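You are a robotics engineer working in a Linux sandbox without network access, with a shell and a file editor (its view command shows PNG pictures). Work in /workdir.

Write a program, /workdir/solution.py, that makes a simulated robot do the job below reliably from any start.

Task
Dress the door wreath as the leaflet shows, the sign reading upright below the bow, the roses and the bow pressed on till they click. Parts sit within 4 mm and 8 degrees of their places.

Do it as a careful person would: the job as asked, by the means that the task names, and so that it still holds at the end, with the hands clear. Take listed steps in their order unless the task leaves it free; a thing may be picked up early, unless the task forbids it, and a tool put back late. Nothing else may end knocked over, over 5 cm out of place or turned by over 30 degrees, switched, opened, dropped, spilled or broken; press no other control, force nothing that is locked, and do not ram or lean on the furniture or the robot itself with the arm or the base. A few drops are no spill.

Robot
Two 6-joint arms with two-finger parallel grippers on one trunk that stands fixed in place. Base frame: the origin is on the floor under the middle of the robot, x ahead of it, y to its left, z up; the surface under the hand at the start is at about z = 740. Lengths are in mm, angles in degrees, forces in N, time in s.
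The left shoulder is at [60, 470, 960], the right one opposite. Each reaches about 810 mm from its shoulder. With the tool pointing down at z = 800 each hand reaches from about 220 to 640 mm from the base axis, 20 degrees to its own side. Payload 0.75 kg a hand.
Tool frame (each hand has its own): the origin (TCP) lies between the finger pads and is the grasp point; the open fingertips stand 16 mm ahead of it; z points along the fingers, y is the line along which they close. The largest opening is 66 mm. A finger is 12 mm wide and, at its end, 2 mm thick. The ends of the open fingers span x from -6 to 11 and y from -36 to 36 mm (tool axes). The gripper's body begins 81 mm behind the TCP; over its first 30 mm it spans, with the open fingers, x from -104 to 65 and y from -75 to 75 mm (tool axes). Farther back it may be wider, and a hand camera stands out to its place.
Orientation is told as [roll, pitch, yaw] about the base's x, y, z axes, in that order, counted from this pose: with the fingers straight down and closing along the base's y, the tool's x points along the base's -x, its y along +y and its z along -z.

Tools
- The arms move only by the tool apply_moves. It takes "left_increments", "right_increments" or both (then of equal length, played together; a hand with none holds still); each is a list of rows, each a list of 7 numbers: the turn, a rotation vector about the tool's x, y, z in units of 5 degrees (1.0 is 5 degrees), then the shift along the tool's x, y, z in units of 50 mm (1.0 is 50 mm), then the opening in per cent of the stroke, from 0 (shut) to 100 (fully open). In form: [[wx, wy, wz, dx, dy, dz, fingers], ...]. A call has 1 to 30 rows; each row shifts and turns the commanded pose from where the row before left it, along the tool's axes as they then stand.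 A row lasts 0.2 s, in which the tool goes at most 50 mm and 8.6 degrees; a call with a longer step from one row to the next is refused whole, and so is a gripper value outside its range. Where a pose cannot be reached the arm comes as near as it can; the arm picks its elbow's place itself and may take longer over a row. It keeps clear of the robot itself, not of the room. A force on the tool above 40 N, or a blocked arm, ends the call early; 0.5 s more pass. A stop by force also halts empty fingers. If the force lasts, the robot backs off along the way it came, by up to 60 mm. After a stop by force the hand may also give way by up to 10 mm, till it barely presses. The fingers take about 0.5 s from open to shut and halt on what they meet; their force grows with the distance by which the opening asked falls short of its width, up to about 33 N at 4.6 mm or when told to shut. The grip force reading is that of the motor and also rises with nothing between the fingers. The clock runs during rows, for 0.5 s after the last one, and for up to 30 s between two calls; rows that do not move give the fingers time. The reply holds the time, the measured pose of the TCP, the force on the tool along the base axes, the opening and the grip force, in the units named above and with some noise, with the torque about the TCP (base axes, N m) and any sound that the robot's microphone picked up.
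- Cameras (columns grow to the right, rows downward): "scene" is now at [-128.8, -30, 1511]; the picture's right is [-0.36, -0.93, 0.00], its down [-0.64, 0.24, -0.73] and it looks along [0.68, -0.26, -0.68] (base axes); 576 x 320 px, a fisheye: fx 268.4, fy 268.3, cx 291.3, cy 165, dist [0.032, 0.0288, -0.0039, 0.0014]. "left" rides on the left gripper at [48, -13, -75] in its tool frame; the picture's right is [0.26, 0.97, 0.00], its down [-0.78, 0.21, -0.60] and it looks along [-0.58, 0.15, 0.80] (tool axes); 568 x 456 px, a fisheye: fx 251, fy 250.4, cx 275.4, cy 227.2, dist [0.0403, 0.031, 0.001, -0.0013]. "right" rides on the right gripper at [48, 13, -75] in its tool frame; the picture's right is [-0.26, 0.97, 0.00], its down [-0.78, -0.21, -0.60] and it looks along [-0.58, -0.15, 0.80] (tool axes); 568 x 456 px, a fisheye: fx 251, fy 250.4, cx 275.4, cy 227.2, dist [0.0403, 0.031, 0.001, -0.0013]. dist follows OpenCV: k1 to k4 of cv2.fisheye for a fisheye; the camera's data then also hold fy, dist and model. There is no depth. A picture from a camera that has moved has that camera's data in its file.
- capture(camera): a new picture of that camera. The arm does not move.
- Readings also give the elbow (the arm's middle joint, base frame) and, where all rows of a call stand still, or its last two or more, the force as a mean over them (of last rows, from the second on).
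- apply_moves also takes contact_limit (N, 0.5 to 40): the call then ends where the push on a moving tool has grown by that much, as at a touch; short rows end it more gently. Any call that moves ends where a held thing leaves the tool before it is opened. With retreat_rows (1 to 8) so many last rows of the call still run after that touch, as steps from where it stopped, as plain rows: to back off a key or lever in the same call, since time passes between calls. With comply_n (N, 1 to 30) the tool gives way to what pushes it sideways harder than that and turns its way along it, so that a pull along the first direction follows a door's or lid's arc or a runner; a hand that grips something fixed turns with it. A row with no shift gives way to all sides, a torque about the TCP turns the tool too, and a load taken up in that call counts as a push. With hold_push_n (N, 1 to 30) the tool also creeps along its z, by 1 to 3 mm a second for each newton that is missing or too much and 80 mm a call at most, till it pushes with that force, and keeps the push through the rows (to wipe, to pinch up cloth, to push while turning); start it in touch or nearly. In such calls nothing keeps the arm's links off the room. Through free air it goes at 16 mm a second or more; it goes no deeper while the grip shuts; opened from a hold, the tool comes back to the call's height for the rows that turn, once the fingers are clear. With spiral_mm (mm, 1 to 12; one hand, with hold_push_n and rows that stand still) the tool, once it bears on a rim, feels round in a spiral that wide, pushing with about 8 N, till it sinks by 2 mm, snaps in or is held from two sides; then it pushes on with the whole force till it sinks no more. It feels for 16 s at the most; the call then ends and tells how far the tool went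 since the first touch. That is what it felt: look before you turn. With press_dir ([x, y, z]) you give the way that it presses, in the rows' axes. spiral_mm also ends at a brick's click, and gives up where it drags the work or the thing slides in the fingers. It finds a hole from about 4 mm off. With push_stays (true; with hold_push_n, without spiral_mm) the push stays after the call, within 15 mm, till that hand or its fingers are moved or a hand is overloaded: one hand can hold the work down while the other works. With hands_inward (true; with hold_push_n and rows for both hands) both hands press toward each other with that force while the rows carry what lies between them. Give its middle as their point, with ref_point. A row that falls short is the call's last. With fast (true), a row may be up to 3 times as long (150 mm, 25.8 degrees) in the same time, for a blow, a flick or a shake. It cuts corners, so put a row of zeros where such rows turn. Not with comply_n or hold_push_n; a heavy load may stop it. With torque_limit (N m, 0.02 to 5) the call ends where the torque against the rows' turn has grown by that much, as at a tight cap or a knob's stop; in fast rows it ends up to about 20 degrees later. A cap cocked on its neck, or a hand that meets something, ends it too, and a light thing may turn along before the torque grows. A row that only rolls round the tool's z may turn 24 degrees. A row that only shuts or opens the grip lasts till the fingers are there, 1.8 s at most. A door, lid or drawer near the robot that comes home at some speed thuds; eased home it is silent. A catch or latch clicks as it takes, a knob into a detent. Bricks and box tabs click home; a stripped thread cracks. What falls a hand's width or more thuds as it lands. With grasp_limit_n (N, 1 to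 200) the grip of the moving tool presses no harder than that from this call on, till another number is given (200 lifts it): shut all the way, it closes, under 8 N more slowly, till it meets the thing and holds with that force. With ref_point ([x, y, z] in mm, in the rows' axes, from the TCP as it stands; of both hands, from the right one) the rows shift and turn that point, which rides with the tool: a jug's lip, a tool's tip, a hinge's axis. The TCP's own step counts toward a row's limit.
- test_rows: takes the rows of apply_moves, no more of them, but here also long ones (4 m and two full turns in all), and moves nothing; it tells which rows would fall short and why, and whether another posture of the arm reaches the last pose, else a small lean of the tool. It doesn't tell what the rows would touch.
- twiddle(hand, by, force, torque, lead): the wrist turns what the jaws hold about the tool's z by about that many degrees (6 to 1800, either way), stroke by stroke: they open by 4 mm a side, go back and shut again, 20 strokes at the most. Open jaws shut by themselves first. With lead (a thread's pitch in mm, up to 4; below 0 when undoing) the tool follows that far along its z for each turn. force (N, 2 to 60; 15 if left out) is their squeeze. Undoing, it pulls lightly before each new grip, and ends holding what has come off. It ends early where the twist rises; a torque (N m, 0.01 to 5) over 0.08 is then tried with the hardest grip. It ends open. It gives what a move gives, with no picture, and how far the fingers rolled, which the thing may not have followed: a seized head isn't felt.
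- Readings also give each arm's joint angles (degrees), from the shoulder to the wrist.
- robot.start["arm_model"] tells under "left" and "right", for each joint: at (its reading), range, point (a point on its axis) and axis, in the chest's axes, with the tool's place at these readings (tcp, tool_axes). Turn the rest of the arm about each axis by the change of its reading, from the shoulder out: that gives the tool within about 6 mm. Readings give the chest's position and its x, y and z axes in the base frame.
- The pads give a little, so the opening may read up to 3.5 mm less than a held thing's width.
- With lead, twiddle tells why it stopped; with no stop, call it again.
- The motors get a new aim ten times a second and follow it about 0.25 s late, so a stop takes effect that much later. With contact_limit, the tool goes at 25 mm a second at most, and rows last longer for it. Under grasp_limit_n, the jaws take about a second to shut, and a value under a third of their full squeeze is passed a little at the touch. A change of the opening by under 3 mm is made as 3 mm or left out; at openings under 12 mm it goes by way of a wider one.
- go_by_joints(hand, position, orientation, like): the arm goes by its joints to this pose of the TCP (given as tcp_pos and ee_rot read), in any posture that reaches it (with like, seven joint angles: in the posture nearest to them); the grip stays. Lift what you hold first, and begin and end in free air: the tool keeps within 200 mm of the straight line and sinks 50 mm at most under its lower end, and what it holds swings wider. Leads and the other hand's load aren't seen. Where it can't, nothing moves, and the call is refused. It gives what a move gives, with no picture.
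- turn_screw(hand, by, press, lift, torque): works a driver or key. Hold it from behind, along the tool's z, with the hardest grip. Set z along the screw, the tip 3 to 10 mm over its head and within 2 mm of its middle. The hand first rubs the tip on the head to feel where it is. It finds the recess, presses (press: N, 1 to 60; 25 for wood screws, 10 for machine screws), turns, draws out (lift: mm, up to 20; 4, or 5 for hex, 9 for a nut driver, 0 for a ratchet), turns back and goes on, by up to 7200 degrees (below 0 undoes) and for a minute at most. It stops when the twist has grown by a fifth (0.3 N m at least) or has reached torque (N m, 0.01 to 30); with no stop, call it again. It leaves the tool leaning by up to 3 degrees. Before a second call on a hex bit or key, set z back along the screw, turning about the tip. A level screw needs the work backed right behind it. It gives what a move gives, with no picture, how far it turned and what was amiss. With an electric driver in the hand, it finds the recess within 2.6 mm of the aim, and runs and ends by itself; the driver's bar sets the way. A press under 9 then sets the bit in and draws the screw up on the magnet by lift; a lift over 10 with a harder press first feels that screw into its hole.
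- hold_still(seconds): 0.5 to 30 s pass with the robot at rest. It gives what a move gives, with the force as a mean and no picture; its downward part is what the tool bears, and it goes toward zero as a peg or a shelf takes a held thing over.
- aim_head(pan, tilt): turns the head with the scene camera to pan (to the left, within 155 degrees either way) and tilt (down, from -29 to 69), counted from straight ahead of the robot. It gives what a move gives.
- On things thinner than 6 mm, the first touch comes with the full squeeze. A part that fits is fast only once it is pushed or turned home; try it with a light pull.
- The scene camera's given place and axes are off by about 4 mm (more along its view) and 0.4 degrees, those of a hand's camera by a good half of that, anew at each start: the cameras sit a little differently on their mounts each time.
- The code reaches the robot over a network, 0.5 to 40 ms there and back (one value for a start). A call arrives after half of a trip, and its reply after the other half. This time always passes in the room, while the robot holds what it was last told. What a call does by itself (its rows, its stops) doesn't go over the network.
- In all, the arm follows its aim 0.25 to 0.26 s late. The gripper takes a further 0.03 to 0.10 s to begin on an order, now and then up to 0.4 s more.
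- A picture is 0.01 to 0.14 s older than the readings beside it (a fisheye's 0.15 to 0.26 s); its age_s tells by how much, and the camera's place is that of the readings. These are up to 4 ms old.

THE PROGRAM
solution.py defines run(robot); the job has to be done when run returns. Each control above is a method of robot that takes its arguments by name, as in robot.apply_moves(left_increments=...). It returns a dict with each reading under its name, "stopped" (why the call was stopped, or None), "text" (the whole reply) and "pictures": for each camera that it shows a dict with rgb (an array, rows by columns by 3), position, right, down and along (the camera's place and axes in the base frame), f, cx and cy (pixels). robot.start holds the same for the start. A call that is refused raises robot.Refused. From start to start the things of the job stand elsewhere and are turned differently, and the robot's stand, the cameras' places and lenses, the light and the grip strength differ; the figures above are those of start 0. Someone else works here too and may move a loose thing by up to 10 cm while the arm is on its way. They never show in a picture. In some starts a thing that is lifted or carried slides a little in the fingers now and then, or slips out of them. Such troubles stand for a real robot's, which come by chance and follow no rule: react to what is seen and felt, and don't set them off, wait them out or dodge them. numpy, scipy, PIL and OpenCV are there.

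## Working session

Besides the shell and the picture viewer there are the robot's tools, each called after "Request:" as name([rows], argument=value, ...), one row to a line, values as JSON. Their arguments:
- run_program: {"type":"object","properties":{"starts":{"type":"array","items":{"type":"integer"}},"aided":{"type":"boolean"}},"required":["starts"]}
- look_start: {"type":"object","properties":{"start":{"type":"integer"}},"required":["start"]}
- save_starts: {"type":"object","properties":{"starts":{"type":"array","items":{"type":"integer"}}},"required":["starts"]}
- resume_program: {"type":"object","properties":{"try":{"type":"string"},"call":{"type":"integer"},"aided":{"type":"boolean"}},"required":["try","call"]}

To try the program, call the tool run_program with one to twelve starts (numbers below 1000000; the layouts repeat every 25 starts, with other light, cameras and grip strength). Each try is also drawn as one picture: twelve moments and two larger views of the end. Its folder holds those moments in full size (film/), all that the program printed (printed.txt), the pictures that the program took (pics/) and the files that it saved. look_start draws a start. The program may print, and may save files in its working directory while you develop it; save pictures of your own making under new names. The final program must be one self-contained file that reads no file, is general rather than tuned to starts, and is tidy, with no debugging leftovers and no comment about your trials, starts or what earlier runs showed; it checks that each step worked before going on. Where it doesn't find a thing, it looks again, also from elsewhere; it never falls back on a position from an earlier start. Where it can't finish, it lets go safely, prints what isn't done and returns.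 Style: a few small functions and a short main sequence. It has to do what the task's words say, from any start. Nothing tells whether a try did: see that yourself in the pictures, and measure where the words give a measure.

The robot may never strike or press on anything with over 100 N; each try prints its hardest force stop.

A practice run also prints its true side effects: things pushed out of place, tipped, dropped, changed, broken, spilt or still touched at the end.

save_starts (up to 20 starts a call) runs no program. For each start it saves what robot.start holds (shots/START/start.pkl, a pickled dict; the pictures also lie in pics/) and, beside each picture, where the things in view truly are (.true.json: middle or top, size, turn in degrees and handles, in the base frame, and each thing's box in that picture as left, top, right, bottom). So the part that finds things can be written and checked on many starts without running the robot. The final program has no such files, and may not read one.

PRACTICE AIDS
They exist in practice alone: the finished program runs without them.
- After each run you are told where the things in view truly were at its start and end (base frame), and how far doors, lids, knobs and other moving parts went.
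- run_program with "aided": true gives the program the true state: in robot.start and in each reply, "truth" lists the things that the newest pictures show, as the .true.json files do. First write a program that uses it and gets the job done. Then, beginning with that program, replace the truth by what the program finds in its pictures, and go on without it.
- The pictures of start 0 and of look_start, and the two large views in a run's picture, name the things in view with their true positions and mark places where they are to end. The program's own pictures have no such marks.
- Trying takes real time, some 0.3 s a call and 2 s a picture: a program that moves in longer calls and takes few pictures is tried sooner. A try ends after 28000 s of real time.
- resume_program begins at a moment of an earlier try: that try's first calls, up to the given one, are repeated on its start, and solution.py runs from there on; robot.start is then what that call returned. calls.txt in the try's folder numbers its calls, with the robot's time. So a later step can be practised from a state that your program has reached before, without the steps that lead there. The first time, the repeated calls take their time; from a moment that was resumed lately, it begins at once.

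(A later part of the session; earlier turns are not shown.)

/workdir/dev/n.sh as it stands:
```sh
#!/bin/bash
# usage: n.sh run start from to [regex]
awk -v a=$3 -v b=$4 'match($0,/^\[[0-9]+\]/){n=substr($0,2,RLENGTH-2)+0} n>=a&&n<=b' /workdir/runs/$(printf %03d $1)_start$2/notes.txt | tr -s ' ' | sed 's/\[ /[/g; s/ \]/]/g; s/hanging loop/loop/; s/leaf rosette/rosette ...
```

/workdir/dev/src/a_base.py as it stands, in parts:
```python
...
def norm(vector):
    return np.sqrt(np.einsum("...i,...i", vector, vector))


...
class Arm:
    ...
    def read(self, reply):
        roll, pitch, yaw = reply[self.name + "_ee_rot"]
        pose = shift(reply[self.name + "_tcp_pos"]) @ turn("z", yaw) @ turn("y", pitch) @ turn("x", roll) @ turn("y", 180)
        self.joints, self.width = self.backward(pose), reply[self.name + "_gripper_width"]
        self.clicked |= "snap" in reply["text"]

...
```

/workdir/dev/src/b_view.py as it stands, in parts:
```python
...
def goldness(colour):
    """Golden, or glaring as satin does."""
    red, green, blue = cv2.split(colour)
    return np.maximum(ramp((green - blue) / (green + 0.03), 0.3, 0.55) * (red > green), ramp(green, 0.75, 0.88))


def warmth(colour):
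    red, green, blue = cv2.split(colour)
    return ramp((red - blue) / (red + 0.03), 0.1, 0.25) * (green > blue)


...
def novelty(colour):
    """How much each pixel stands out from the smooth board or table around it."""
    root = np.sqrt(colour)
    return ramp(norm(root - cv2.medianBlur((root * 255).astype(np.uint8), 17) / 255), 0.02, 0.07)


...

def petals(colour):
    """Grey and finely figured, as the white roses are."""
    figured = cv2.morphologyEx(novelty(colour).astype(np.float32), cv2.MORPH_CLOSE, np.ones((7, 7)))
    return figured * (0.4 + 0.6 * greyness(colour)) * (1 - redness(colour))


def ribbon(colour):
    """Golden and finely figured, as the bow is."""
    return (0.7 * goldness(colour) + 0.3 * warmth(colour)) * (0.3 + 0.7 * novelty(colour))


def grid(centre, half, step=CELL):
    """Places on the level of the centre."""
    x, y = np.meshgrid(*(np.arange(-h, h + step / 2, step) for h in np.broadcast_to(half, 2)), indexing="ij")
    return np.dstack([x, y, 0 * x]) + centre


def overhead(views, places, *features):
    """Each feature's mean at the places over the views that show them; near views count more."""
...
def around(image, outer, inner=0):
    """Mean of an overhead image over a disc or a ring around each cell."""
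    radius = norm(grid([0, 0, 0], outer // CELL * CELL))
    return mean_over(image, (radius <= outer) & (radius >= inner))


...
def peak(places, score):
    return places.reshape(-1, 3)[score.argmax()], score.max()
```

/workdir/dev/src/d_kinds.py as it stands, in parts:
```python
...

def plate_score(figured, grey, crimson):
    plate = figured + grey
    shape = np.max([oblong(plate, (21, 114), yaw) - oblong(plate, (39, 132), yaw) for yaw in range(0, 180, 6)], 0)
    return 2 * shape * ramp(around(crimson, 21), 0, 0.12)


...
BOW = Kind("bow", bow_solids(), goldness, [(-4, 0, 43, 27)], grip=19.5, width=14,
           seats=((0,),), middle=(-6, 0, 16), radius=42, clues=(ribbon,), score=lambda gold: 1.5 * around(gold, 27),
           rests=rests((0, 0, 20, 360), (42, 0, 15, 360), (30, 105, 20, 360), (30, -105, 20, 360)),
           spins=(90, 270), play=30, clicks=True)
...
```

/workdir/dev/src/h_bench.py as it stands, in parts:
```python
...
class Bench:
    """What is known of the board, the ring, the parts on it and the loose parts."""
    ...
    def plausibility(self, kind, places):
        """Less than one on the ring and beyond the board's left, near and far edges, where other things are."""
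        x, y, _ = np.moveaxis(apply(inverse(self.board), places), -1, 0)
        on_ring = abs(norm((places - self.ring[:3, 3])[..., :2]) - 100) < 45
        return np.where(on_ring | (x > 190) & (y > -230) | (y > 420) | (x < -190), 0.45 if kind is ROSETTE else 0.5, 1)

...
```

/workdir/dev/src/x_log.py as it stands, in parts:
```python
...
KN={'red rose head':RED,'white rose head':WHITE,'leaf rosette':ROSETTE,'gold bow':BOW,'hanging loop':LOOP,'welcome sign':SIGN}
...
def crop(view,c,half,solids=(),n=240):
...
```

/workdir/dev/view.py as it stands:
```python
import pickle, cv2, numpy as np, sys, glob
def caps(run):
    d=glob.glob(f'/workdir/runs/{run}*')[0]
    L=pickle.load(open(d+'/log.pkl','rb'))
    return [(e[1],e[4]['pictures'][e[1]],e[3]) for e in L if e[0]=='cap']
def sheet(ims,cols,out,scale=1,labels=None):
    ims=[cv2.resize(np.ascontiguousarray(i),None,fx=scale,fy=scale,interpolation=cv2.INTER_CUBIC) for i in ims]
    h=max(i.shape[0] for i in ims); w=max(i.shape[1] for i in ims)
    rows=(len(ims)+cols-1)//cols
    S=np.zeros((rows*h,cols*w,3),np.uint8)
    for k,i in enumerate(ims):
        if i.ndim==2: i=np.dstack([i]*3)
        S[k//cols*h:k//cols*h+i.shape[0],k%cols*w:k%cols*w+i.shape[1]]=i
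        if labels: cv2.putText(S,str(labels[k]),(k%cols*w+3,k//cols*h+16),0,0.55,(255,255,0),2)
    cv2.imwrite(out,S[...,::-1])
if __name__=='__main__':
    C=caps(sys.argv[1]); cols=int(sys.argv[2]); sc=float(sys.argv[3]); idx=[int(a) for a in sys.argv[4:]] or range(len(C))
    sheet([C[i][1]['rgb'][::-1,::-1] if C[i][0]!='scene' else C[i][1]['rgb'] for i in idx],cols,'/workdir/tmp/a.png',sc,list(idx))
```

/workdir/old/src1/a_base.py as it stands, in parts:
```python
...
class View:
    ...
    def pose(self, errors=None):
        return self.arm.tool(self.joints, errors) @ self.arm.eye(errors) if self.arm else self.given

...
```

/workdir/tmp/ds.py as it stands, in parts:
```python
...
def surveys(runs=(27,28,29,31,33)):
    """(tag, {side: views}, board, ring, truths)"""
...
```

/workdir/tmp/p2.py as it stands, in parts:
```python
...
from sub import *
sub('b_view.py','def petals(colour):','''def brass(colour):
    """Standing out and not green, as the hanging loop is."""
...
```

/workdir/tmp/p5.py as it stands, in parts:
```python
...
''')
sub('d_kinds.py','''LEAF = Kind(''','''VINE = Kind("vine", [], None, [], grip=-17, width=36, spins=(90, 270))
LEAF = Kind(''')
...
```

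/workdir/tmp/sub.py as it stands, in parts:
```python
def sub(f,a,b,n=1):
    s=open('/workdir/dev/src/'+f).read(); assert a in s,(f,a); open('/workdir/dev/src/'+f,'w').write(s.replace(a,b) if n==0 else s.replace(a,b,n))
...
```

```bash
cd /workdir; W=260 dev/n.sh 36 47 0 900 'note|inspect|TROUBLE|board' | head -50; cat tmp/ds.py; cat dev/show.py
```

```text
[129] board [498.3 29.9 749] 0.06
[129] note right [('red', 372, -158, 0.98), ('red', 447, -272, 0.95), ('red', 573, -392, 0.95), ('red', 318, -410, 0.91), ('han', 594, -173, 1.1), ('whi', 453, -419, 0.89), ('whi', 504, -149, 0.88), ('whi', 309, -233, 0.6)]
[129] note left [('lea', 648, 229, 0.82), ('lea', 528, 244, 0.8), ('lea', 489, 397, 0.79), ('lea', 687, 382, 0.45), ('sig', 384, 292, 0.78)]
[209] note right [('red', 369, -161, 0.97), ('red', 447, -272, 0.96), ('red', 573, -392, 0.95), ('red', 318, -410, 0.92), ('han', 594, -173, 1.11), ('whi', 507, -149, 0.92), ('whi', 453, -416, 0.9), ('whi', 309, -233, 0.61)]
[223] inspect loop 0.5 [619.8 -210.5 750.9] 0 127 parterr [3.8 -1.4 2.9] T 1 yaw 0 #11
[267] inspect loop 0.49 [566.8 -285.3 751.8] 2 60 parterr [3.1 -0.7 3.8] T 1 yaw -1 #17
[398] note right [('red', 372, -158, 0.97), ('red', 450, -272, 0.95), ('red', 318, -413, 0.95), ('red', 573, -392, 0.95), ('whi', 504, -146, 0.9), ('whi', 450, -416, 0.87), ('whi', 309, -233, 0.61)]
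[417] note left [('lea', 651, 229, 0.83), ('lea', 528, 244, 0.8), ('lea', 489, 397, 0.78), ('lea', 687, 379, 0.44), ('sig', 381, 292, 0.77), ('whi', 687, 160, 0.46)]
[431] inspect bow 0.22 [550.3 14.3 757.9] 0 -75 parterr [-146.5 334.8 27.9] T 48 yaw -63 #42
[445] inspect bow 0.25 [552.3 26.5 756.4] 0 -66 parterr [-144.4 347 26.4] T 48 yaw -54 #45
[464] note right [('red', 450, -269, 0.98), ('red', 369, -161, 0.97), ('red', 573, -392, 0.94), ('red', 318, -410, 0.87), ('whi', 507, -149, 0.9), ('whi', 456, -416, 0.84), ('whi', 684, 124, 0.71)]
[483] note left [('lea', 648, 229, 0.82), ('lea', 528, 244, 0.79), ('lea', 489, 397, 0.78), ('lea', 687, 382, 0.43), ('sig', 384, 292, 0.76)]
[497] inspect bow 0.23 [529.6 -3.6 774.9] 45 165 parterr [-167.2 316.9 44.9] T 48 yaw 177 #50
[511] inspect bow 0.24 [552.5 26.2 756.6] 0 -66 parterr [-144.2 346.7 26.6] T 48 yaw -54 #53
[525] inspect bow 0.22 [373.3 309.6 759.7] 38 156 parterr [-323.4 630.1 29.7] T 48 yaw 168 #56
[525] TROUBLE no loose bow is in sight
[551] note right [('red', 369, -161, 0.98), ('red', 450, -269, 0.97), ('red', 573, -392, 0.94), ('red', 318, -413, 0.84), ('whi', 507, -149, 0.91), ('whi', 450, -419, 0.89), ('whi', 687, 121, 0.68)]
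[570] note left [('lea', 648, 229, 0.82), ('lea', 528, 244, 0.8), ('lea', 489, 397, 0.8), ('lea', 687, 382, 0.43), ('sig', 384, 292, 0.76)]
[583] inspect bow 0.24 [551.8 25.4 756.9] 1 -67 parterr [-145 345.9 26.9] T 48 yaw -55 #61
[597] inspect bow 0.24 [365.5 310.8 764.3] 43 87 parterr [-331.3 631.3 34.3] T 48 yaw 99 #64
[617] note right [('red', 573, -392, 0.95), ('red', 447, -272, 0.95), ('red', 369, -158, 0.95), ('red', 318, -410, 0.9), ('whi', 507, -149, 0.93), ('whi', 456, -416, 0.89), ('whi', 309, -236, 0.58)]
[636] note left [('lea', 648, 229, 0.82), ('lea', 528, 244, 0.8), ('lea', 489, 397, 0.79), ('sig', 384, 295, 0.78)]
[650] inspect bow 0.2 [549.4 12.9 759.8] 1 -78 parterr [-147.3 333.4 29.8] T 48 yaw -66 #69
[665] inspect bow 0.23 [377.3 287.3 754.1] 42 3 parterr [-319.5 607.8 24.1] T 48 yaw 15 #72
[680] inspect bow 0.22 [333.7 -9.9 758.5] 21 -173 parterr [-363.1 310.6 28.5] T 48 yaw -161 #75
[680] TROUBLE no loose bow is in sight
[706] note right [('red', 453, -272, 0.96), ('red', 573, -392, 0.95), ('red', 369, -158, 0.94), ('red', 318, -410, 0.88), ('whi', 456, -416, 0.91), ('whi', 507, -149, 0.88), ('whi', 309, -236, 0.61)]
[725] note left [('lea', 648, 229, 0.82), ('lea', 528, 244, 0.8), ('lea', 489, 397, 0.78), ('lea', 687, 382, 0.43), ('sig', 384, 292, 0.78)]
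[739] inspect bow 0.21 [550.1 12.5 759.4] 1 -77 parterr [-146.6 333 29.4] T 48 yaw -65 #80
[753] inspect bow 0.23 [552.1 25.2 757.3] 1 -66 parterr [-144.6 345.7 27.3] T 48 yaw -54 #83
[772] note right [('red', 369, -161, 0.98), ('red', 318, -407, 0.97), ('red', 450, -272, 0.95), ('red', 573, -392, 0.94), ('whi', 507, -149, 0.92), ('whi', 450, -419, 0.87), ('whi', 309, -233, 0.58)]
[791] note left [('lea', 651, 229, 0.83), ('lea', 528, 244, 0.8), ('lea', 489, 397, 0.8), ('lea', 687, 382, 0.45), ('sig', 381, 295, 0.77), ('whi', 687, 160, 0.48)]
[804] inspect bow 0.25 [551.8 26.3 756.7] 1 -66 parterr [-144.9 346.8 26.7] T 48 yaw -54 #88
[818] inspect bow 0.2 [550 12.5 759.3] 1 -77 parterr [-146.7 333 29.3] T 48 yaw -65 #91
[833] inspect bow 0.19 [651 215.7 744.2] 24 -36 parterr [-45.7 536.2 14.2] T 48 yaw -24 #94
[833] TROUBLE no loose bow is in sight
[859] note right [('red', 369, -161, 0.98), ('red', 318, -407, 0.96), ('red', 450, -269, 0.95), ('red', 573, -392, 0.94), ('whi', 507, -149, 0.9), ('whi', 450, -416, 0.84), ('whi', 309, -233, 0.58)]
[878] note left [('lea', 651, 229, 0.83), ('lea', 528, 244, 0.8), ('lea', 489, 397, 0.8), ('lea', 687, 382, 0.44), ('sig', 381, 295, 0.77), ('whi', 687, 160, 0.46)]
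[892] inspect bow 0.22 [550.6 14.6 756.6] 1 -77 parterr [-146.1 335.1 26.6] T 48 yaw -65 #99
 pose = bench.inspect(kind, guess, max(0.36 - 0.03 * (attempt + again), FAINT))
 File "solution.py", line 1145, in inspect
exec(open('/workdir/dev/lib.py').read())
import re
def surveys(runs=(27,28,29,31,33)):
    """(tag, {side: views}, board, ring, truths)"""
    for run in runs:
        for d in sorted(glob.glob(f'/workdir/runs/{run:03d}_start*')):
            n=int(d.split('start')[1])
            if not os.path.exists(d+'/cal.pkl'): continue
            t=open(d+'/notes.txt').read(); m=re.search(r'\[(\d+)\] board \[(.*?)\] (\S+)',t)
            if not m: continue
            R=Replay(run,n); caps=R.caps(1,int(m[1]))[-12:]
            V={s:[R.view(c) for c in caps if R.L[c-1][1]['camera']==a] for s,a in((1,'right'),(-1,'left'))}
            T={}
            for c in caps:
                for x in R.truth(c): T[x['name'],tuple(x['centre'])]=x
            r=re.search(r'\] ring \S+ \[(.*?)\] (\S+)',t)
            yield f'{run}_{n}',V,shift([float(x) for x in m[2].split()])@turn('z',float(m[3])),shift([float(x) for x in r[1].split()])@turn('z',float(r[2])),list(T.values())
if __name__=='__main__':
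    for tag,V,b,r,T in surveys(): print(tag,len(V[1]),len(V[-1]),[t['centre'] for t in T if 'loop' in t['name']])
import sys,cv2,glob,numpy as np
sys.path.insert(0,'/workdir/dev')
from view import sheet
ims=[]; d=None
for a in sys.argv[1:]:
    if '_' in a: r,s=a.split('_'); d=glob.glob(f'/workdir/runs/{int(r):03d}_start{s}')[0]; continue
    lo,*hi=a.split('-')
    for i in range(int(lo),int((hi or [lo])[0])+1):
        im=cv2.imread(f'{d}/draw/{i}.jpg')
        if im is not None: ims.append(im[...,::-1])
sheet(ims,min(6,len(ims)),'/workdir/tmp/a.png')
```

```bash
cd /workdir; cat > tmp/w1.py <<'E'
exec(open('/workdir/tmp/ds.py').read())
ims=[]
for tag,V,board,ring,T in surveys((36,35,34,33)):
    for t in T:
        if 'bow' in t['name'] and t['tilt']>20:
            c=np.array(t['centre'],float); s=1 if c[1]<0 else -1
            P=grid([c[0],c[1],BOW.middle[2]+t['foot_top_z'][0]],90,1.0)
            sc=BOW.score(*overhead(V[s],grid([c[0],c[1],761],90),ribbon))
            print(tag,t['centre'],t['tilt'],t['foot_top_z'],sc[20:41,20:41].max().round(2),[round(float(norm(v.pose[:3,3]-c))) for v in V[s]])
            vs=sorted(V[s],key=lambda v:norm(v.pose[:3,3]-c))[:3]
            for v in vs[:2]:
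                ims.append(crop(v,c,70,n=180))
            v=vs[0]; col=v.colour.copy()
            for f in (goldness,warmth,novelty):
                v.colour=np.dstack([f(col)]*3).astype(np.float32); ims.append(crop(v,c,70,n=180))
            v.colour=col
sheet(ims,10,'/workdir/tmp/a.png')
E
timeout 300 python3 -u tmp/w1.py
```

```text
27_10 6 6 [[612.0, -220.0, 754.0]]
27_11 6 6 [[612.0, -220.0, 754.0]]
27_13 6 6 [[612.0, -220.0, 754.0]]
27_14 6 6 [[612.0, -170.0, 754.0]]
27_15 6 6 [[600.0, -115.0, 754.0]]
27_16 6 6 [[554.0, -62.0, 754.0]]
27_17 6 6 [[612.0, -64.0, 754.0]]
27_4 6 6 [[652.0, -266.0, 754.0]]
27_6 6 6 [[562.0, -120.0, 754.0]]
27_7 6 6 [[612.0, -170.0, 754.0]]
27_8 6 6 [[611.0, -139.0, 754.0]]
27_9 6 6 [[612.0, -220.0, 754.0]]
28_0 6 6 [[612.0, -270.0, 754.0]]
28_14 6 6 [[612.0, -170.0, 754.0]]
28_3 6 6 [[612.0, -120.0, 754.0]]
28_6 6 6 [[562.0, -120.0, 754.0]]
28_7 6 6 [[612.0, -170.0, 754.0]]
28_9 6 6 [[612.0, -220.0, 754.0]]
29_10 6 6 [[612.0, -220.0, 754.0]]
29_15 6 6 [[600.0, -115.0, 754.0]]
29_16 6 6 [[554.0, -62.0, 754.0]]
29_17 6 6 [[612.0, -64.0, 754.0]]
29_18 6 6 [[612.0, -270.0, 754.0]]
29_19 6 6 [[620.0, 68.0, 754.0]]
29_20 6 6 [[662.0, -220.0, 754.0]]
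29_21 6 6 [[626.0, 100.0, 754.0]]
29_22 6 6 [[597.0, -184.0, 754.0]]
29_24 6 6 [[612.0, -170.0, 754.0]]
29_4 6 6 [[652.0, -266.0, 754.0]]
29_8 6 6 [[611.0, -139.0, 754.0]]
31_10 6 6 [[612.0, -220.0, 754.0]]
31_21 6 6 [[626.0, 100.0, 754.0]]
33_1 6 6 [[652.0, -173.0, 754.0]]
33_19 6 6 [[620.0, 68.0, 754.0]]
33_21 6 6 [[626.0, 100.0, 754.0]]
33_23 6 6 [[329.0, 32.0, 753.0]]
36_1 [674.0, -387.0, 758.0] 33 [719.0, 796.0] 0.95 [418, 283, 321, 436, 511, 483]
36_22 [684.0, -319.0, 764.0] 48 [730.0, 797.0] 0.29 [499, 335, 336, 487, 527, 411]
36_24 [641.0, -376.0, 764.0] 48 [730.0, 797.0] 0.81 [458, 305, 335, 461, 519, 417]
36_47 [685.0, -318.0, 764.0] 48 [730.0, 797.0] 0.21 [490, 330, 327, 476, 512, 399]
35_1 [674.0, -387.0, 758.0] 33 [719.0, 796.0] 0.94 [419, 281, 322, 441, 511, 483]
35_22 [684.0, -319.0, 764.0] 48 [730.0, 797.0] 0.28 [500, 333, 339, 488, 526, 412]
35_24 [641.0, -376.0, 764.0] 48 [730.0, 797.0] 0.81 [456, 305, 335, 460, 519, 418]
33_1 [674.0, -387.0, 758.0] 33 [719.0, 796.0] 0.96 [418, 283, 321, 436, 511, 490]
```

View /workdir/tmp/a.png

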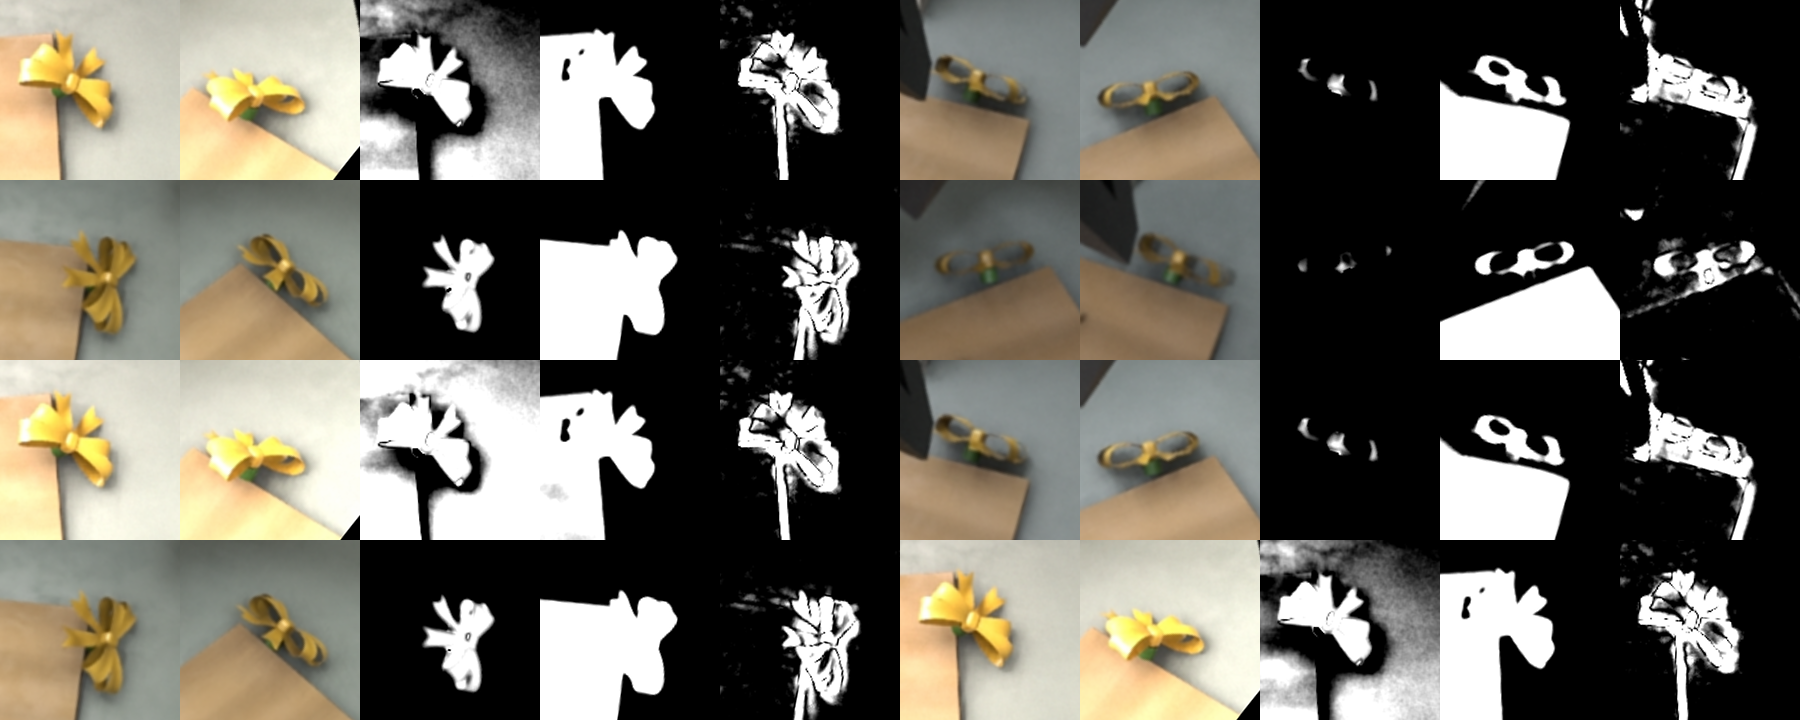

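```bash
cd /workdir; cat > tmp/w2.py <<'E'
exec(open('/workdir/tmp/ds.py').read())
def fig(c): return cv2.morphologyEx(novelty(c).astype(np.float32), cv2.MORPH_CLOSE, np.ones((7, 7)))
def B(c): f=fig(c); return np.maximum(goldness(c),0.7*warmth(c)*f)*(0.3+0.7*f)
def C(c): f=fig(c); return (0.5*goldness(c)+0.5*cv2.morphologyEx(warmth(c).astype(np.float32), cv2.MORPH_CLOSE, np.ones((7, 7))))*(0.1+0.9*f)
def D(c): f=fig(c); return (0.4*goldness(c)+0.6*warmth(c))*f
def E(c): f=fig(c); return (0.5*goldness(c)+0.3*warmth(c)+0.2)*f
F=[ribbon,B,C,D,E]
seen=set()
for tag,V,board,ring,T in surveys((36,35,33,29,28,27)):
    lay=int(tag.split('_')[1])
    if lay in seen: continue
    seen.add(lay)
    b=Bench.__new__(Bench); b.board,b.ring=board,ring
    bow=[t for t in T if 'bow' in t['name']]
    if not bow: print(tag,'no bow'); continue
    c=np.array(bow[0]['centre'],float)
    true=np.zeros(len(F)); false=np.zeros(len(F)); where=[None]*len(F)
    for s in (1,-1):
        P=grid(board[:3,3]+[30,-270*s,14],(300,380))
        m=np.ones(P.shape[:2])
        for t in T:
            if t['name'] in KN and 'bow' not in t['name']: m*=norm((P-t['centre'])[...,:2])>KN[t['name']].radius+30
        m*=norm((P-ring[:3,3])[...,:2])>150
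        near=norm((P-c)[...,:2])
        for i,im in enumerate(overhead(V[s],P,*F)):
            sc=BOW.score(im)*b.plausibility(BOW,P)
            true[i]=max(true[i],(sc*(near<30)).max())
            p,v=peak(P,sc*m*(near>70))
            if v>false[i]: false[i]=v; where[i]=p[:2].round()
    print(tag,bow[0]['tilt'],c[:2],true,false,where[0],where[2])
E
timeout 550 python3 -u tmp/w2.py
```

```text
27_10 6 6 [[612.0, -220.0, 754.0]]
27_11 6 6 [[612.0, -220.0, 754.0]]
27_13 6 6 [[612.0, -220.0, 754.0]]
27_14 6 6 [[612.0, -170.0, 754.0]]
27_15 6 6 [[600.0, -115.0, 754.0]]
27_16 6 6 [[554.0, -62.0, 754.0]]
27_17 6 6 [[612.0, -64.0, 754.0]]
27_4 6 6 [[652.0, -266.0, 754.0]]
27_6 6 6 [[562.0, -120.0, 754.0]]
27_7 6 6 [[612.0, -170.0, 754.0]]
27_8 6 6 [[611.0, -139.0, 754.0]]
27_9 6 6 [[612.0, -220.0, 754.0]]
28_0 6 6 [[612.0, -270.0, 754.0]]
28_14 6 6 [[612.0, -170.0, 754.0]]
28_3 6 6 [[612.0, -120.0, 754.0]]
28_6 6 6 [[562.0, -120.0, 754.0]]
28_7 6 6 [[612.0, -170.0, 754.0]]
28_9 6 6 [[612.0, -220.0, 754.0]]
29_10 6 6 [[612.0, -220.0, 754.0]]
29_15 6 6 [[600.0, -115.0, 754.0]]
29_16 6 6 [[554.0, -62.0, 754.0]]
29_17 6 6 [[612.0, -64.0, 754.0]]
29_18 6 6 [[612.0, -270.0, 754.0]]
29_19 6 6 [[620.0, 68.0, 754.0]]
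29_20 6 6 [[662.0, -220.0, 754.0]]
29_21 6 6 [[626.0, 100.0, 754.0]]
29_22 6 6 [[597.0, -184.0, 754.0]]
29_24 6 6 [[612.0, -170.0, 754.0]]
29_4 6 6 [[652.0, -266.0, 754.0]]
29_8 6 6 [[611.0, -139.0, 754.0]]
31_10 6 6 [[612.0, -220.0, 754.0]]
31_21 6 6 [[626.0, 100.0, 754.0]]
33_1 6 6 [[652.0, -173.0, 754.0]]
33_19 6 6 [[620.0, 68.0, 754.0]]
33_21 6 6 [[626.0, 100.0, 754.0]]
33_23 6 6 [[329.0, 32.0, 753.0]]
36_1 33 [ 674. -387.] [0.95 1.16 1.11 1.09 1.09] [0.61 1.   0.83 0.78 0.79] [701. 111.] [ 848. -204.]
36_22 48 [ 684. -319.] [0.28 0.45 0.5  0.43 0.5 ] [0.31 0.37 0.37 0.36 0.36] [594. 281.] [594. 281.]
36_24 48 [ 641. -376.] [0.8  1.   1.02 1.03 1.01] [0.49 0.53 0.41 0.34 0.36] [612. 113.] [612. 113.]
36_47 48 [ 685. -318.] [0.21 0.37 0.36 0.35 0.41] [0.21 0.39 0.34 0.34 0.32] [606. -68.] [756.  85.]
35_16 0 [ 592. -201.] [0.94 1.19 1.16 1.16 1.13] [0.34 0.48 0.41 0.39 0.4 ] [267. 187.] [708. -89.]
33_19 0 [ 683. -232.] [0.82 1.07 1.03 1.09 1.03] [0.5  0.6  0.52 0.54 0.48] [286.  65.] [559.  71.]
33_21 0 [ 633. -316.] [0.98 1.15 1.16 1.19 1.15] [0.29 0.37 0.37 0.34 0.34] [600.  46.] [771. 100.]
33_23 0 [ 601. -172.] [0.87 1.13 1.11 1.1  1.07] [0.21 0.41 0.36 0.38 0.35] [751. 230.] [742. 236.]
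29_10 0 [ 662. -395.] [0.99 1.2  1.18 1.22 1.18] [0.24 0.5  0.4  0.46 0.4 ] [796.  97.] [796. 100.]
29_15 0 [ 748. -226.] [0.97 1.16 1.17 1.2  1.16] [0.27 0.49 0.4  0.45 0.4 ] [549. -83.] [789. 205.]
29_17 0 [ 697. -237.] [0.82 1.02 1.07 1.1  1.05] [0.27 0.3  0.29 0.27 0.25] [593.  -6.] [593.  -6.]
29_18 0 [ 647. -458.] [0.89 1.11 1.1  1.13 1.08] [0.27 0.4  0.36 0.33 0.34] [563. 191.] [794. 134.]
29_20 0 [ 759. -387.] [0.87 1.1  1.1  1.09 1.08] [0.36 0.43 0.43 0.41 0.4 ] [ 701. -348.] [ 701. -348.]
29_4 0 [ 704. -458.] [0.87 1.07 1.08 1.08 1.05] [0.25 0.33 0.31 0.29 0.29] [ 482. -296.] [842. -14.]
29_8 0 [ 656. -304.] [1.03 1.24 1.23 1.22 1.2 ] [0.3  0.4  0.33 0.3  0.31] [631. 101.] [616. 125.]
28_0 0 [ 665. -381.] [0.86 1.14 1.12 1.18 1.11] [0.36 0.48 0.41 0.41 0.39] [431. 325.] [431. 325.]
28_14 0 [ 666. -346.] [0.77 1.09 1.09 1.13 1.07] [0.33 0.81 0.7  0.71 0.65] [ 766. -200.] [ 760. -200.]
28_3 0 [ 649. -258.] [1.   1.23 1.21 1.22 1.19] [0.37 0.45 0.4  0.41 0.38] [336. -33.] [776. 243.]
28_6 0 [ 667. -282.] [0.69 0.98 0.98 0.99 0.97] [0.45 0.5  0.41 0.41 0.36] [293. 176.] [563. -10.]
28_7 0 [ 654. -273.] [0.99 1.19 1.17 1.19 1.16] [0.26 0.37 0.3  0.29 0.31] [481. 596.] [610. -55.]
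28_9 0 [ 708. -326.] [0.95 1.14 1.16 1.19 1.16] [0.26 0.37 0.36 0.34 0.33] [470. 130.] [809. 106.]
27_11 0 [ 764. -366.] [0.86 1.05 1.05 1.09 1.05] [0.28 0.57 0.51 0.56 0.48] [466. 545.] [583.  35.]
27_13 0 [ 633. -332.] [0.94 1.19 1.2  1.24 1.2 ] [0.3  0.41 0.37 0.37 0.34] [ 551. -216.] [530. -96.]
```

```bash
cd /workdir; cat > tmp/w3.py <<'E'
import sys; sys.path.insert(0,'/workdir/tmp')
from sub import *
sub('b_view.py','''def petals(colour):
    """Grey and finely figured, as the white roses are."""
    figured = cv2.morphologyEx(novelty(colour).astype(np.float32), cv2.MORPH_CLOSE, np.ones((7, 7)))
    return figured * (0.4''','''def figured(colour):
    return cv2.morphologyEx(novelty(colour).astype(np.float32), cv2.MORPH_CLOSE, np.ones((7, 7)))


def petals(colour):
    """Grey and finely figured, as the white roses are."""
    return figured(colour) * (0.4''')
sub('b_view.py','return (0.7 * goldness(colour) + 0.3 * warmth(colour)) * (0.3 + 0.7 * novelty(colour))','return figured(colour) * (0.2 + 0.5 * goldness(colour) + 0.3 * warmth(colour))')
sub('d_kinds.py','1.5 * around(gold, 27)','1.25 * around(gold, 27)')
sub('d_kinds.py','''def plate_score(figured, grey, crimson):
    plate = figured + grey''','''def plate_score(novel, grey, crimson):
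    plate = novel + grey''')
E
cat tmp/sub.py; python3 tmp/w3.py; for r in 36 35; do for s in 1 16 22 24; do [ -d runs/0${r}_start$s ] && { echo == $r $s; W=170 dev/n.sh $r $s 0 2000 'check (loop|bow)|take hold|TROUBLE'; }; done; done
```

```text
def sub(f,a,b,n=1):
    s=open('/workdir/dev/src/'+f).read(); assert a in s,(f,a); open('/workdir/dev/src/'+f,'w').write(s.replace(a,b) if n==0 else s.replace(a,b,n))
def between(f,a,b,new):
    s=open('/workdir/dev/src/'+f).read(); i=s.index(a); j=s.index(b,i) if b else len(s); open('/workdir/dev/src/'+f,'w').write(s[:i]+new+s[j:])
== 36 1
[135] take hold vine [174.7 451 1.1] left 0 2.47
[173] take hold vine [141.4 413.6 1.1] left 1 2.33
[247] take hold peg [-104.8 -6.7 0] left 0 2.01
[338] TROUBLE the loop would not go onto its peg
[360] take hold peg [3.1 -34.9 0] right 0 1.69
[505] check loop 0.5 [-0.6 0.1 2.3] 9.7 -0.4 ringerr [8.7 11.8] 1.5 parterr [8.4 14.1 11.9] T 9 yaw 1 #50
[549] check loop 0.47 [-0.3 0.8 -0.5] 8.5 -1.4 ringerr [8.8 11.7] 1.6 parterr [8.7 14.9 10.7] T 9 yaw 0 #58
[604] check loop 0.51 [-0.6 0.2 1.8] 9.3 -0.9 ringerr [8.5 11.8] 1.6 parterr [8.2 14.3 11.7] T 9 yaw 1 #68
[661] check loop 0.49 [-0.1 0.1 1.5] 9.5 -0.4 ringerr [8.3 11.6] 1.6 parterr [8.5 14 11.3] T 9 yaw 1 #78
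[716] check loop 0.46 [-1.4 -0.4 4] 10.5 -0.2 ringerr [9.1 12] 1.6 parterr [8 13.9 14.6] T 9 yaw 1 #88
[759] TROUBLE the bow did not get to its peg
[810] check loop 0.47 [-0.2 0.7 -0.3] 8.6 -1.1 ringerr [8.5 11.9] 1.7 parterr [8.5 15.1 10.3] T 9 yaw 1 #102
[863] check loop 0.51 [-0.9 0.1 2.6] 9.6 -0.6 ringerr [8.6 11.7] 1.5 parterr [8 14 12.4] T 9 yaw 1 #112
== 36 22
[141] take hold peg [-65 -1.3 0] left 0 2.09
[292] check loop 0.47 [-1 -0.7 2] 9.4 0.8 ringerr [-10.7 9.1] 0.6 parterr [-11.1 10.4 12] T 9 yaw 1 #25
[506] check loop 0.49 [-1.1 -1.1 2.7] 9.5 1.1 ringerr [-10.6 9] 0.5 parterr [-11.2 9.9 12] T 8 yaw 2 #54
[519] TROUBLE the fingers did not close on the bow as they should
[570] check loop 0.48 [-1 -0.4 2.1] 9.1 0.6 ringerr [-10.6 9.1] 0.6 parterr [-11.1 10.7 11.6] T 8 yaw 1 #63
[625] check loop 0.49 [-1.2 -0.6 2.3] 9.3 0.9 ringerr [-10.5 9.1] 0.6 parterr [-11.2 10.6 11.5] T 8 yaw 1 #73
[683] check loop 0.49 [-1 -0.3 1.9] 9.2 0.9 ringerr [-10.5 8.9] 0.6 parterr [-11.1 10.7 11.1] T 8 yaw 2 #83
[729] check bow 0.51 [0.5 -0.4 0.1] 0.9 -4.4 ringerr [-10.4 9.4] 0.9 parterr [-9 10.6 0.1] T 0 yaw 1 #93
[740] check loop 0.5 [-0.6 -2 -0.5] 4.6 6.6 ringerr [-10.5 9.7] 0.8 parterr [-11.8 9.2 3.2] T 2 yaw 4 #97
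[740] take hold peg [-1.5 30 0] left 0 1.67
[767] take hold wire [0 0 0] right 0 inf
[767] TROUBLE the wire on the ring is out of reach
[787] check loop 0.51 [-0.5 -0.5 2] 4.7 2.0 ringerr [-10.4 8.3] 1.3 parterr [-11.6 9.3 4.6] T 2 yaw 0 #103
== 36 24
[138] take hold peg [-70 0 0] left 0 2.05
[247] check loop 0.48 [-1 -0.1 2.1] 10.2 -0.2 ringerr [-1.7 -2] 0.2 parterr [-3.2 -2.7 11.6] T 9 yaw 1 #19
[291] check loop 0.49 [-1.1 -0.1 2.3] 9.9 -0.4 ringerr [-1.8 -2.2] 0.2 parterr [-3.4 -2.7 11.8] T 9 yaw 1 #27
[338] check bow 0.53 [0.1 -0.1 0.6] 0.5 -1.0 ringerr [-1.7 -1.7] -0.3 parterr [-1.6 -2 0.3] T 0 yaw 1 #37
[349] check loop 0.52 [-0.5 2.3 0.3] 3.1 -5.1 ringerr [-2 -1.8] -0.3 parterr [-3 1 3.2] T 2 yaw -3 #41
[349] take hold wire [0 0 0] right 0 inf
[349] TROUBLE the wire on the ring is out of reach
[366] check loop 0.51 [-1.2 -1.2 -0] 2.7 -0.0 ringerr [-1.9 -2] -0.3 parterr [-3.7 -2.8 3] T 2 yaw 2 #45
== 35 1
[134] take hold vine [174 449.9 0.6] left 0 2.44
[170] take hold vine [143.5 415.4 0.4] left 1 2.52
[244] take hold peg [-104.9 -4.1 0] left 0 2.01
[343] check loop 0.55 [-0.9 0.1 2.3] 9.7 0.3 ringerr [8.2 12.9] 1.4 parterr [7.7 14.7 12] T 9 yaw 1 #31
[343] take hold peg [0.3 -40 0] right 0 1.65
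[419] check loop 0.5 [-0.2 0.3 1.3] 9.6 3.2 ringerr [9.3 12.4] 1.0 parterr [8.6 14.7 11.1] T 9 yaw 1 #41
[419] take hold loop [0 0 0] right 0 4.0
[450] check loop 0.47 [-0.8 0.5 0.6] 8.1 -0.5 ringerr [10 12.7] 1.1 parterr [8.6 14.9 10] T 8 yaw 1 #46
[468] TROUBLE the fingers did not close on the bow as they should
[519] check loop 0.42 [-0.4 0.7 -0.7] 7.8 -0.7 ringerr [8.8 12] 1.1 parterr [7.8 14.3 8.6] T 8 yaw 0 #55
[534] TROUBLE the fingers did not close on the bow as they should
[583] check loop 0.46 [-1.2 -0.1 -0.9] 7.2 0.9 ringerr [10 12.7] 1.2 parterr [8.4 14.3 9] T 8 yaw 2 #64
[638] check loop 0.49 [-0.4 0.3 1.5] 9.0 -0.1 ringerr [8.8 12.3] 1.0 parterr [7.9 14 10.5] T 8 yaw 1 #74
[652] TROUBLE the fingers did not close on the bow as they should
[703] check loop 0.44 [-1.5 -0 4.7] 10.6 0.1 ringerr [9.3 12.3] 1.1 parterr [7.2 13.9 14] T 8 yaw 1 #83
[717] TROUBLE the fingers did not close on the bow as they should
[768] check loop 0.5 [-0.8 -0.3 3.9] 10.5 0.4 ringerr [8.7 12.1] 1.0 parterr [7.4 13.2 12.6] T 8 yaw 1 #92
[828] check loop 0.46 [-0.5 1.3 -0.7] 7.6 -1.3 ringerr [9.6 12.4] 1.2 parterr [8.5 15.4 8.6] T 8 yaw 0 #102
[878] check bow 0.38 [0.7 -0.5 -2.7] 2.6 -3.7 ringerr [8.9 12.9] 1.0 parterr [10.5 15 -3.1] T 0 yaw 1 #112
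[889] check loop 0.54 [-0.4 2.5 -0.5] 1.9 -3.8 ringerr [8.9 12.5] 0.7 parterr [7.7 17.3 2.7] T 2 yaw -4 #116
== 35 16
[124] take hold peg [-70 -1.1 0] left 0 2.5
[146] take hold peg [0.3 -20 0] left 0 1.7
[303] check loop 0.46 [-1.2 0.3 1.7] 8.6 -0.1 ringerr [-6.2 6.6] 1.4 parterr [-7 9.2 10.5] T 8 yaw 0 #27
[347] check loop 0.48 [-0.6 0.7 1.2] 9.3 0.5 ringerr [-5.9 6] 1.5 parterr [-6.2 9.1 10.5] T 8 yaw 1 #35
[400] check loop 0.47 [-0.9 0.3 1.6] 9.3 0.8 ringerr [-5.9 5.6] 1.5 parterr [-6.4 8.4 10.7] T 8 yaw 1 #45
[406] TROUBLE the bow is no longer where it was
[455] check loop 0.49 [-0.8 0.1 1.8] 9.7 1.1 ringerr [-5.9 5.9] 1.5 parterr [-6.4 8.5 10.9] T 8 yaw 2 #54
[506] check loop 0.47 [-0.9 0.8 1.4] 9.0 -0.2 ringerr [-5.9 5.8] 1.5 parterr [-6.5 9 10.9] T 8 yaw 0 #64
[558] check loop 0.49 [-0.7 0.4 1.5] 9.2 0.6 ringerr [-5.9 5.9] 1.5 parterr [-6.2 8.7 10.3] T 8 yaw 1 #74
[612] check loop 0.47 [-0.7 0.1 1.5] 9.3 0.9 ringerr [-6 5.7] 1.4 parterr [-6.3 8 10.2] T 8 yaw 1 #84
[654] TROUBLE the bow did not get to its peg
[703] check loop 0.48 [-0.8 -0.4 2.6] 9.1 0.2 ringerr [-6 5.9] 1.5 parterr [-6.4 8 11.8] T 8 yaw 1 #98
[758] check loop 0.47 [-0.7 0.5 1.6] 9.4 0.6 ringerr [-6 5.7] 1.5 parterr [-6.3 8.6 10.7] T 8 yaw 1 #108
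[813] check loop 0.47 [-1.3 -0.2 3] 9.9 0.7 ringerr [-5.9 5.8] 1.4 parterr [-6.8 7.9 12.2] T 8 yaw 1 #118
[864] check loop 0.48 [-0.9 0.6 1.5] 9.1 0.3 ringerr [-6 5.9] 1.5 parterr [-6.5 8.9 10.6] T 8 yaw 1 #128
[905] TROUBLE the bow did not get to its peg
[954] check loop 0.46 [-1 0.4 1.6] 9.2 0.3 ringerr [-6.1 5.9] 1.5 parterr [-6.7 8.7 10.9] T 8 yaw 1 #142
[1005] check loop 0.48 [-0.4 0.8 1.2] 9.1 0.5 ringerr [-6 5.8] 1.5 parterr [-6.1 9.1 10.1] T 8 yaw 1 #152
[1060] check loop 0.48 [-0.8 0.4 1.6] 9.4 0.7 ringerr [-5.9 5.9] 1.4 parterr [-6.4 8.6 10.8] T 8 yaw 1 #162
[1112] check loop 0.49 [-0.7 0.4 1.5] 9.4 0.9 ringerr [-6.1 5.9] 1.4 parterr [-6.4 8.6 10.6] T 8 yaw 1 #172
[1158] TROUBLE the bow did not get to its peg
[1208] check loop 0.49 [-0.9 0 1.8] 9.6 0.8 ringerr [-5.8 5.9] 1.4 parterr [-6.4 8.3 11.2] T 8 yaw 1 #186
[1262] check loop 0.48 [-0.7 0.3 1.6] 9.5 0.7 ringerr [-5.8 6.1] 1.5 parterr [-6.2 8.8 10.4] T 8 yaw 1 #196
[1316] check loop 0.47 [-1.4 -0.6 3] 9.8 1.3 ringerr [-6.1 5.8] 1.5 parterr [-7 7.5 12] T 8 yaw 2 #206
[1368] check loop 0.48 [-0.9 0.7 1.3] 9.0 -0.0 ringerr [-6 5.7] 1.5 parterr [-6.6 8.8 10.6] T 8 yaw 0 #216
[1411] TROUBLE the bow did not get to its peg
[1460] check loop 0.48 [-1 -0.1 2.3] 9.9 1.5 ringerr [-5.9 5.9] 1.4 parterr [-6.5 8.1 11.4] T 8 yaw 2 #230
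[1513] check loop 0.48 [-0.6 0.3 1.3] 9.2 0.9 ringerr [-6 5.7] 1.4 parterr [-6.2 8.3 10.8] T 8 yaw 1 #240
[1566] check loop 0.48 [-0.7 0.7 1.4] 9.5 0.3 ringerr [-6 5.8] 1.5 parterr [-6.3 8.9 10.6] T 8 yaw 1 #250
[1619] check loop 0.48 [-0.6 -0.1 2.3] 9.4 0.5 ringerr [-6.1 6] 1.5 parterr [-6.3 8.3 11.3] T 8 yaw 1 #260
[1635] TROUBLE the right arm stopped short: stopped in row 6 (right hand): the held thing left the tool; the commanded pose is now the measured one
[1666] check loop 0.47 [-0.7 0.5 1.5] 9.3 0.5 ringerr [-5.8 5.9] 1.5 parterr [-6.1 8.9 10.4] T 8 yaw 1 #269
[1718] check loop 0.48 [-0.2 0.3 1.3] 9.6 1.3 ringerr [-5.9 6] 1.5 parterr [-5.8 8.7 10.3] T 8 yaw 2 #279
[1772] check loop 0.48 [-1 0.1 2] 9.8 1.2 ringerr [-5.9 5.8] 1.4 parterr [-6.6 8.2 11.1] T 8 yaw 2 #289
[1785] TROUBLE the bow lies badly in the fingers
[1849] check loop 0.47 [-0.7 0.1 1.6] 9.5 1.2 ringerr [-6 5.9] 1.5 parterr [-6.3 8.4 10.6] T 8 yaw 2 #300
[1900] check loop 0.46 [-1 0.6 2.1] 9.4 0.0 ringerr [-6 5.9] 1.5 parterr [-6.7 8.8 11.4] T 8 yaw 0 #310
[1955] check loop 0.48 [-0.8 0.3 1.7] 9.3 1.0 ringerr [-6 5.8] 1.5 parterr [-6.4 8.5 10.8] T 8 yaw 2 #320
== 35 22
[139] take hold peg [-65 -1.2 0] left 0 2.08
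[290] check loop 0.49 [-1.4 -0.5 2.3] 9.4 1.2 ringerr [-9.5 9.6] 0.7 parterr [-11.4 10.3 12.8] T 9 yaw 2 #25
[475] TROUBLE the fingers did not close on the bow as they should
[482] take hold peg [0.6 -40 0] right 0 1.7
[611] check loop 0.49 [-0.8 -0.5 2.4] 9.7 2.1 ringerr [-9.1 10.1] 1.0 parterr [-10.5 10.9 13.2] T 9 yaw 1 #63
[624] TROUBLE the right arm stopped short: something is in the way
[829] check loop 0.45 [-2.2 1.1 4.5] 9.0 1.1 ringerr [-8.6 8.2] 1.4 parterr [-11.4 11.9 14.8] T 9 yaw 0 #91
[845] TROUBLE the fingers did not close on the loop as they should
[864] check loop 0.48 [-0.7 -0.6 1.8] 8.2 1.4 ringerr [-9.5 10.1] 1.3 parterr [-9.9 10.4 12.5] T 8 yaw 2 #96
[871] TROUBLE the bow is no longer where it was
[992] check loop 0.46 [-2.1 0.5 3.9] 8.5 0.2 ringerr [-8.9 9.2] 1.5 parterr [-10.5 11 14] T 8 yaw 1 #113
[998] TROUBLE the bow is no longer where it was
[1049] check loop 0.46 [-1.9 0.5 3.7] 8.4 0.2 ringerr [-8.7 9.3] 1.5 parterr [-10.2 11.1 13.7] T 8 yaw 1 #122
[1055] TROUBLE the bow is no longer where it was
[1146] check loop 0.51 [-0.8 0.1 1.7] 8.2 0.7 ringerr [-9.6 10.3] 1.2 parterr [-10 11.2 12.5] T 8 yaw 1 #133
[1160] TROUBLE the fingers did not close on the bow as they should
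[1396] check loop 0.46 [-1.6 0.1 2.4] 7.4 0.4 ringerr [-9 9.4] 1.5 parterr [-10.1 10.7 12.7] T 8 yaw 1 #167
[1402] TROUBLE the bow is no longer where it was
[1608] check loop 0.46 [-1.8 0.6 3.9] 8.7 0.1 ringerr [-9.1 9.3] 1.5 parterr [-10.5 11.2 14.1] T 8 yaw 1 #195
[1614] TROUBLE the bow is no longer where it was
[1632] check loop 0.46 [-1.3 0 2.2] 7.7 0.6 ringerr [-9 9.1] 1.5 parterr [-9.8 10.4 12.1] T 8 yaw 1 #200
== 35 24
[138] take hold peg [-70 -0 0] left 0 2.05
[243] check loop 0.48 [-1 -0.4 2.2] 9.6 1.2 ringerr [-2.1 -2] 0.3 parterr [-2.6 -2.5 12.1] T 9 yaw 1 #19
[287] check loop 0.48 [-1.1 -0.6 2.6] 9.7 1.3 ringerr [-2.2 -2.2] 0.4 parterr [-2.9 -2.9 12.4] T 9 yaw 1 #27
[300] TROUBLE the right arm stopped short: stopped in row 3 (right hand): the held thing left the tool; the commanded pose is now the measured one
[333] check loop 0.48 [-0.8 -0.7 2] 9.7 1.7 ringerr [-2.2 -3.1] 0.3 parterr [-2.5 -3 11.8] T 9 yaw 1 #35
[387] check loop 0.49 [-0.7 -0.2 1.5] 9.6 1.1 ringerr [-2 -3.2] 0.3 parterr [-2.1 -2.5 11.4] T 9 yaw 0 #45
[440] check bow 0.52 [0.2 -0.4 -0] 0.7 -5.6 ringerr [-1.4 -2.2] 0.2 parterr [-1.4 -2.3 0] T 0 yaw 1 #55
[440] take hold bow [0 0 0] left 0 2.81
[476] check bow 0.51 [-0.3 -0.2 1.8] 0.3 -6.1 ringerr [-2.4 -1.1] 0.3 parterr [-1.4 -1.8 0] T 0 yaw 0 #60
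[476] take hold bow [0 0 0] left 0 2.55
[513] check bow 0.5 [-0.2 -0.4 1] 0.5 -6.0 ringerr [-2.4 -1.6] -0.1 parterr [-1.6 -1.6 -0.1] T 0 yaw 0 #65
[513] take hold bow [0 0 0] left 0 2.17
[546] check bow 0.51 [-0.1 -0.4 1.4] 0.8 -6.2 ringerr [-1.6 -1.5] 0.2 parterr [-1.3 -2.1 -0.2] T 0 yaw 0 #70
[546] take hold bow [0 0 0] left 0 1.99
[564] TROUBLE the bow does not lie as it should
[585] check loop 0.54 [-1.3 0.8 1.5] 4.5 3.3 ringerr [-2 -1.6] 0.2 parterr [-3.9 -1.3 4.1] T 3 yaw -2 #75
```

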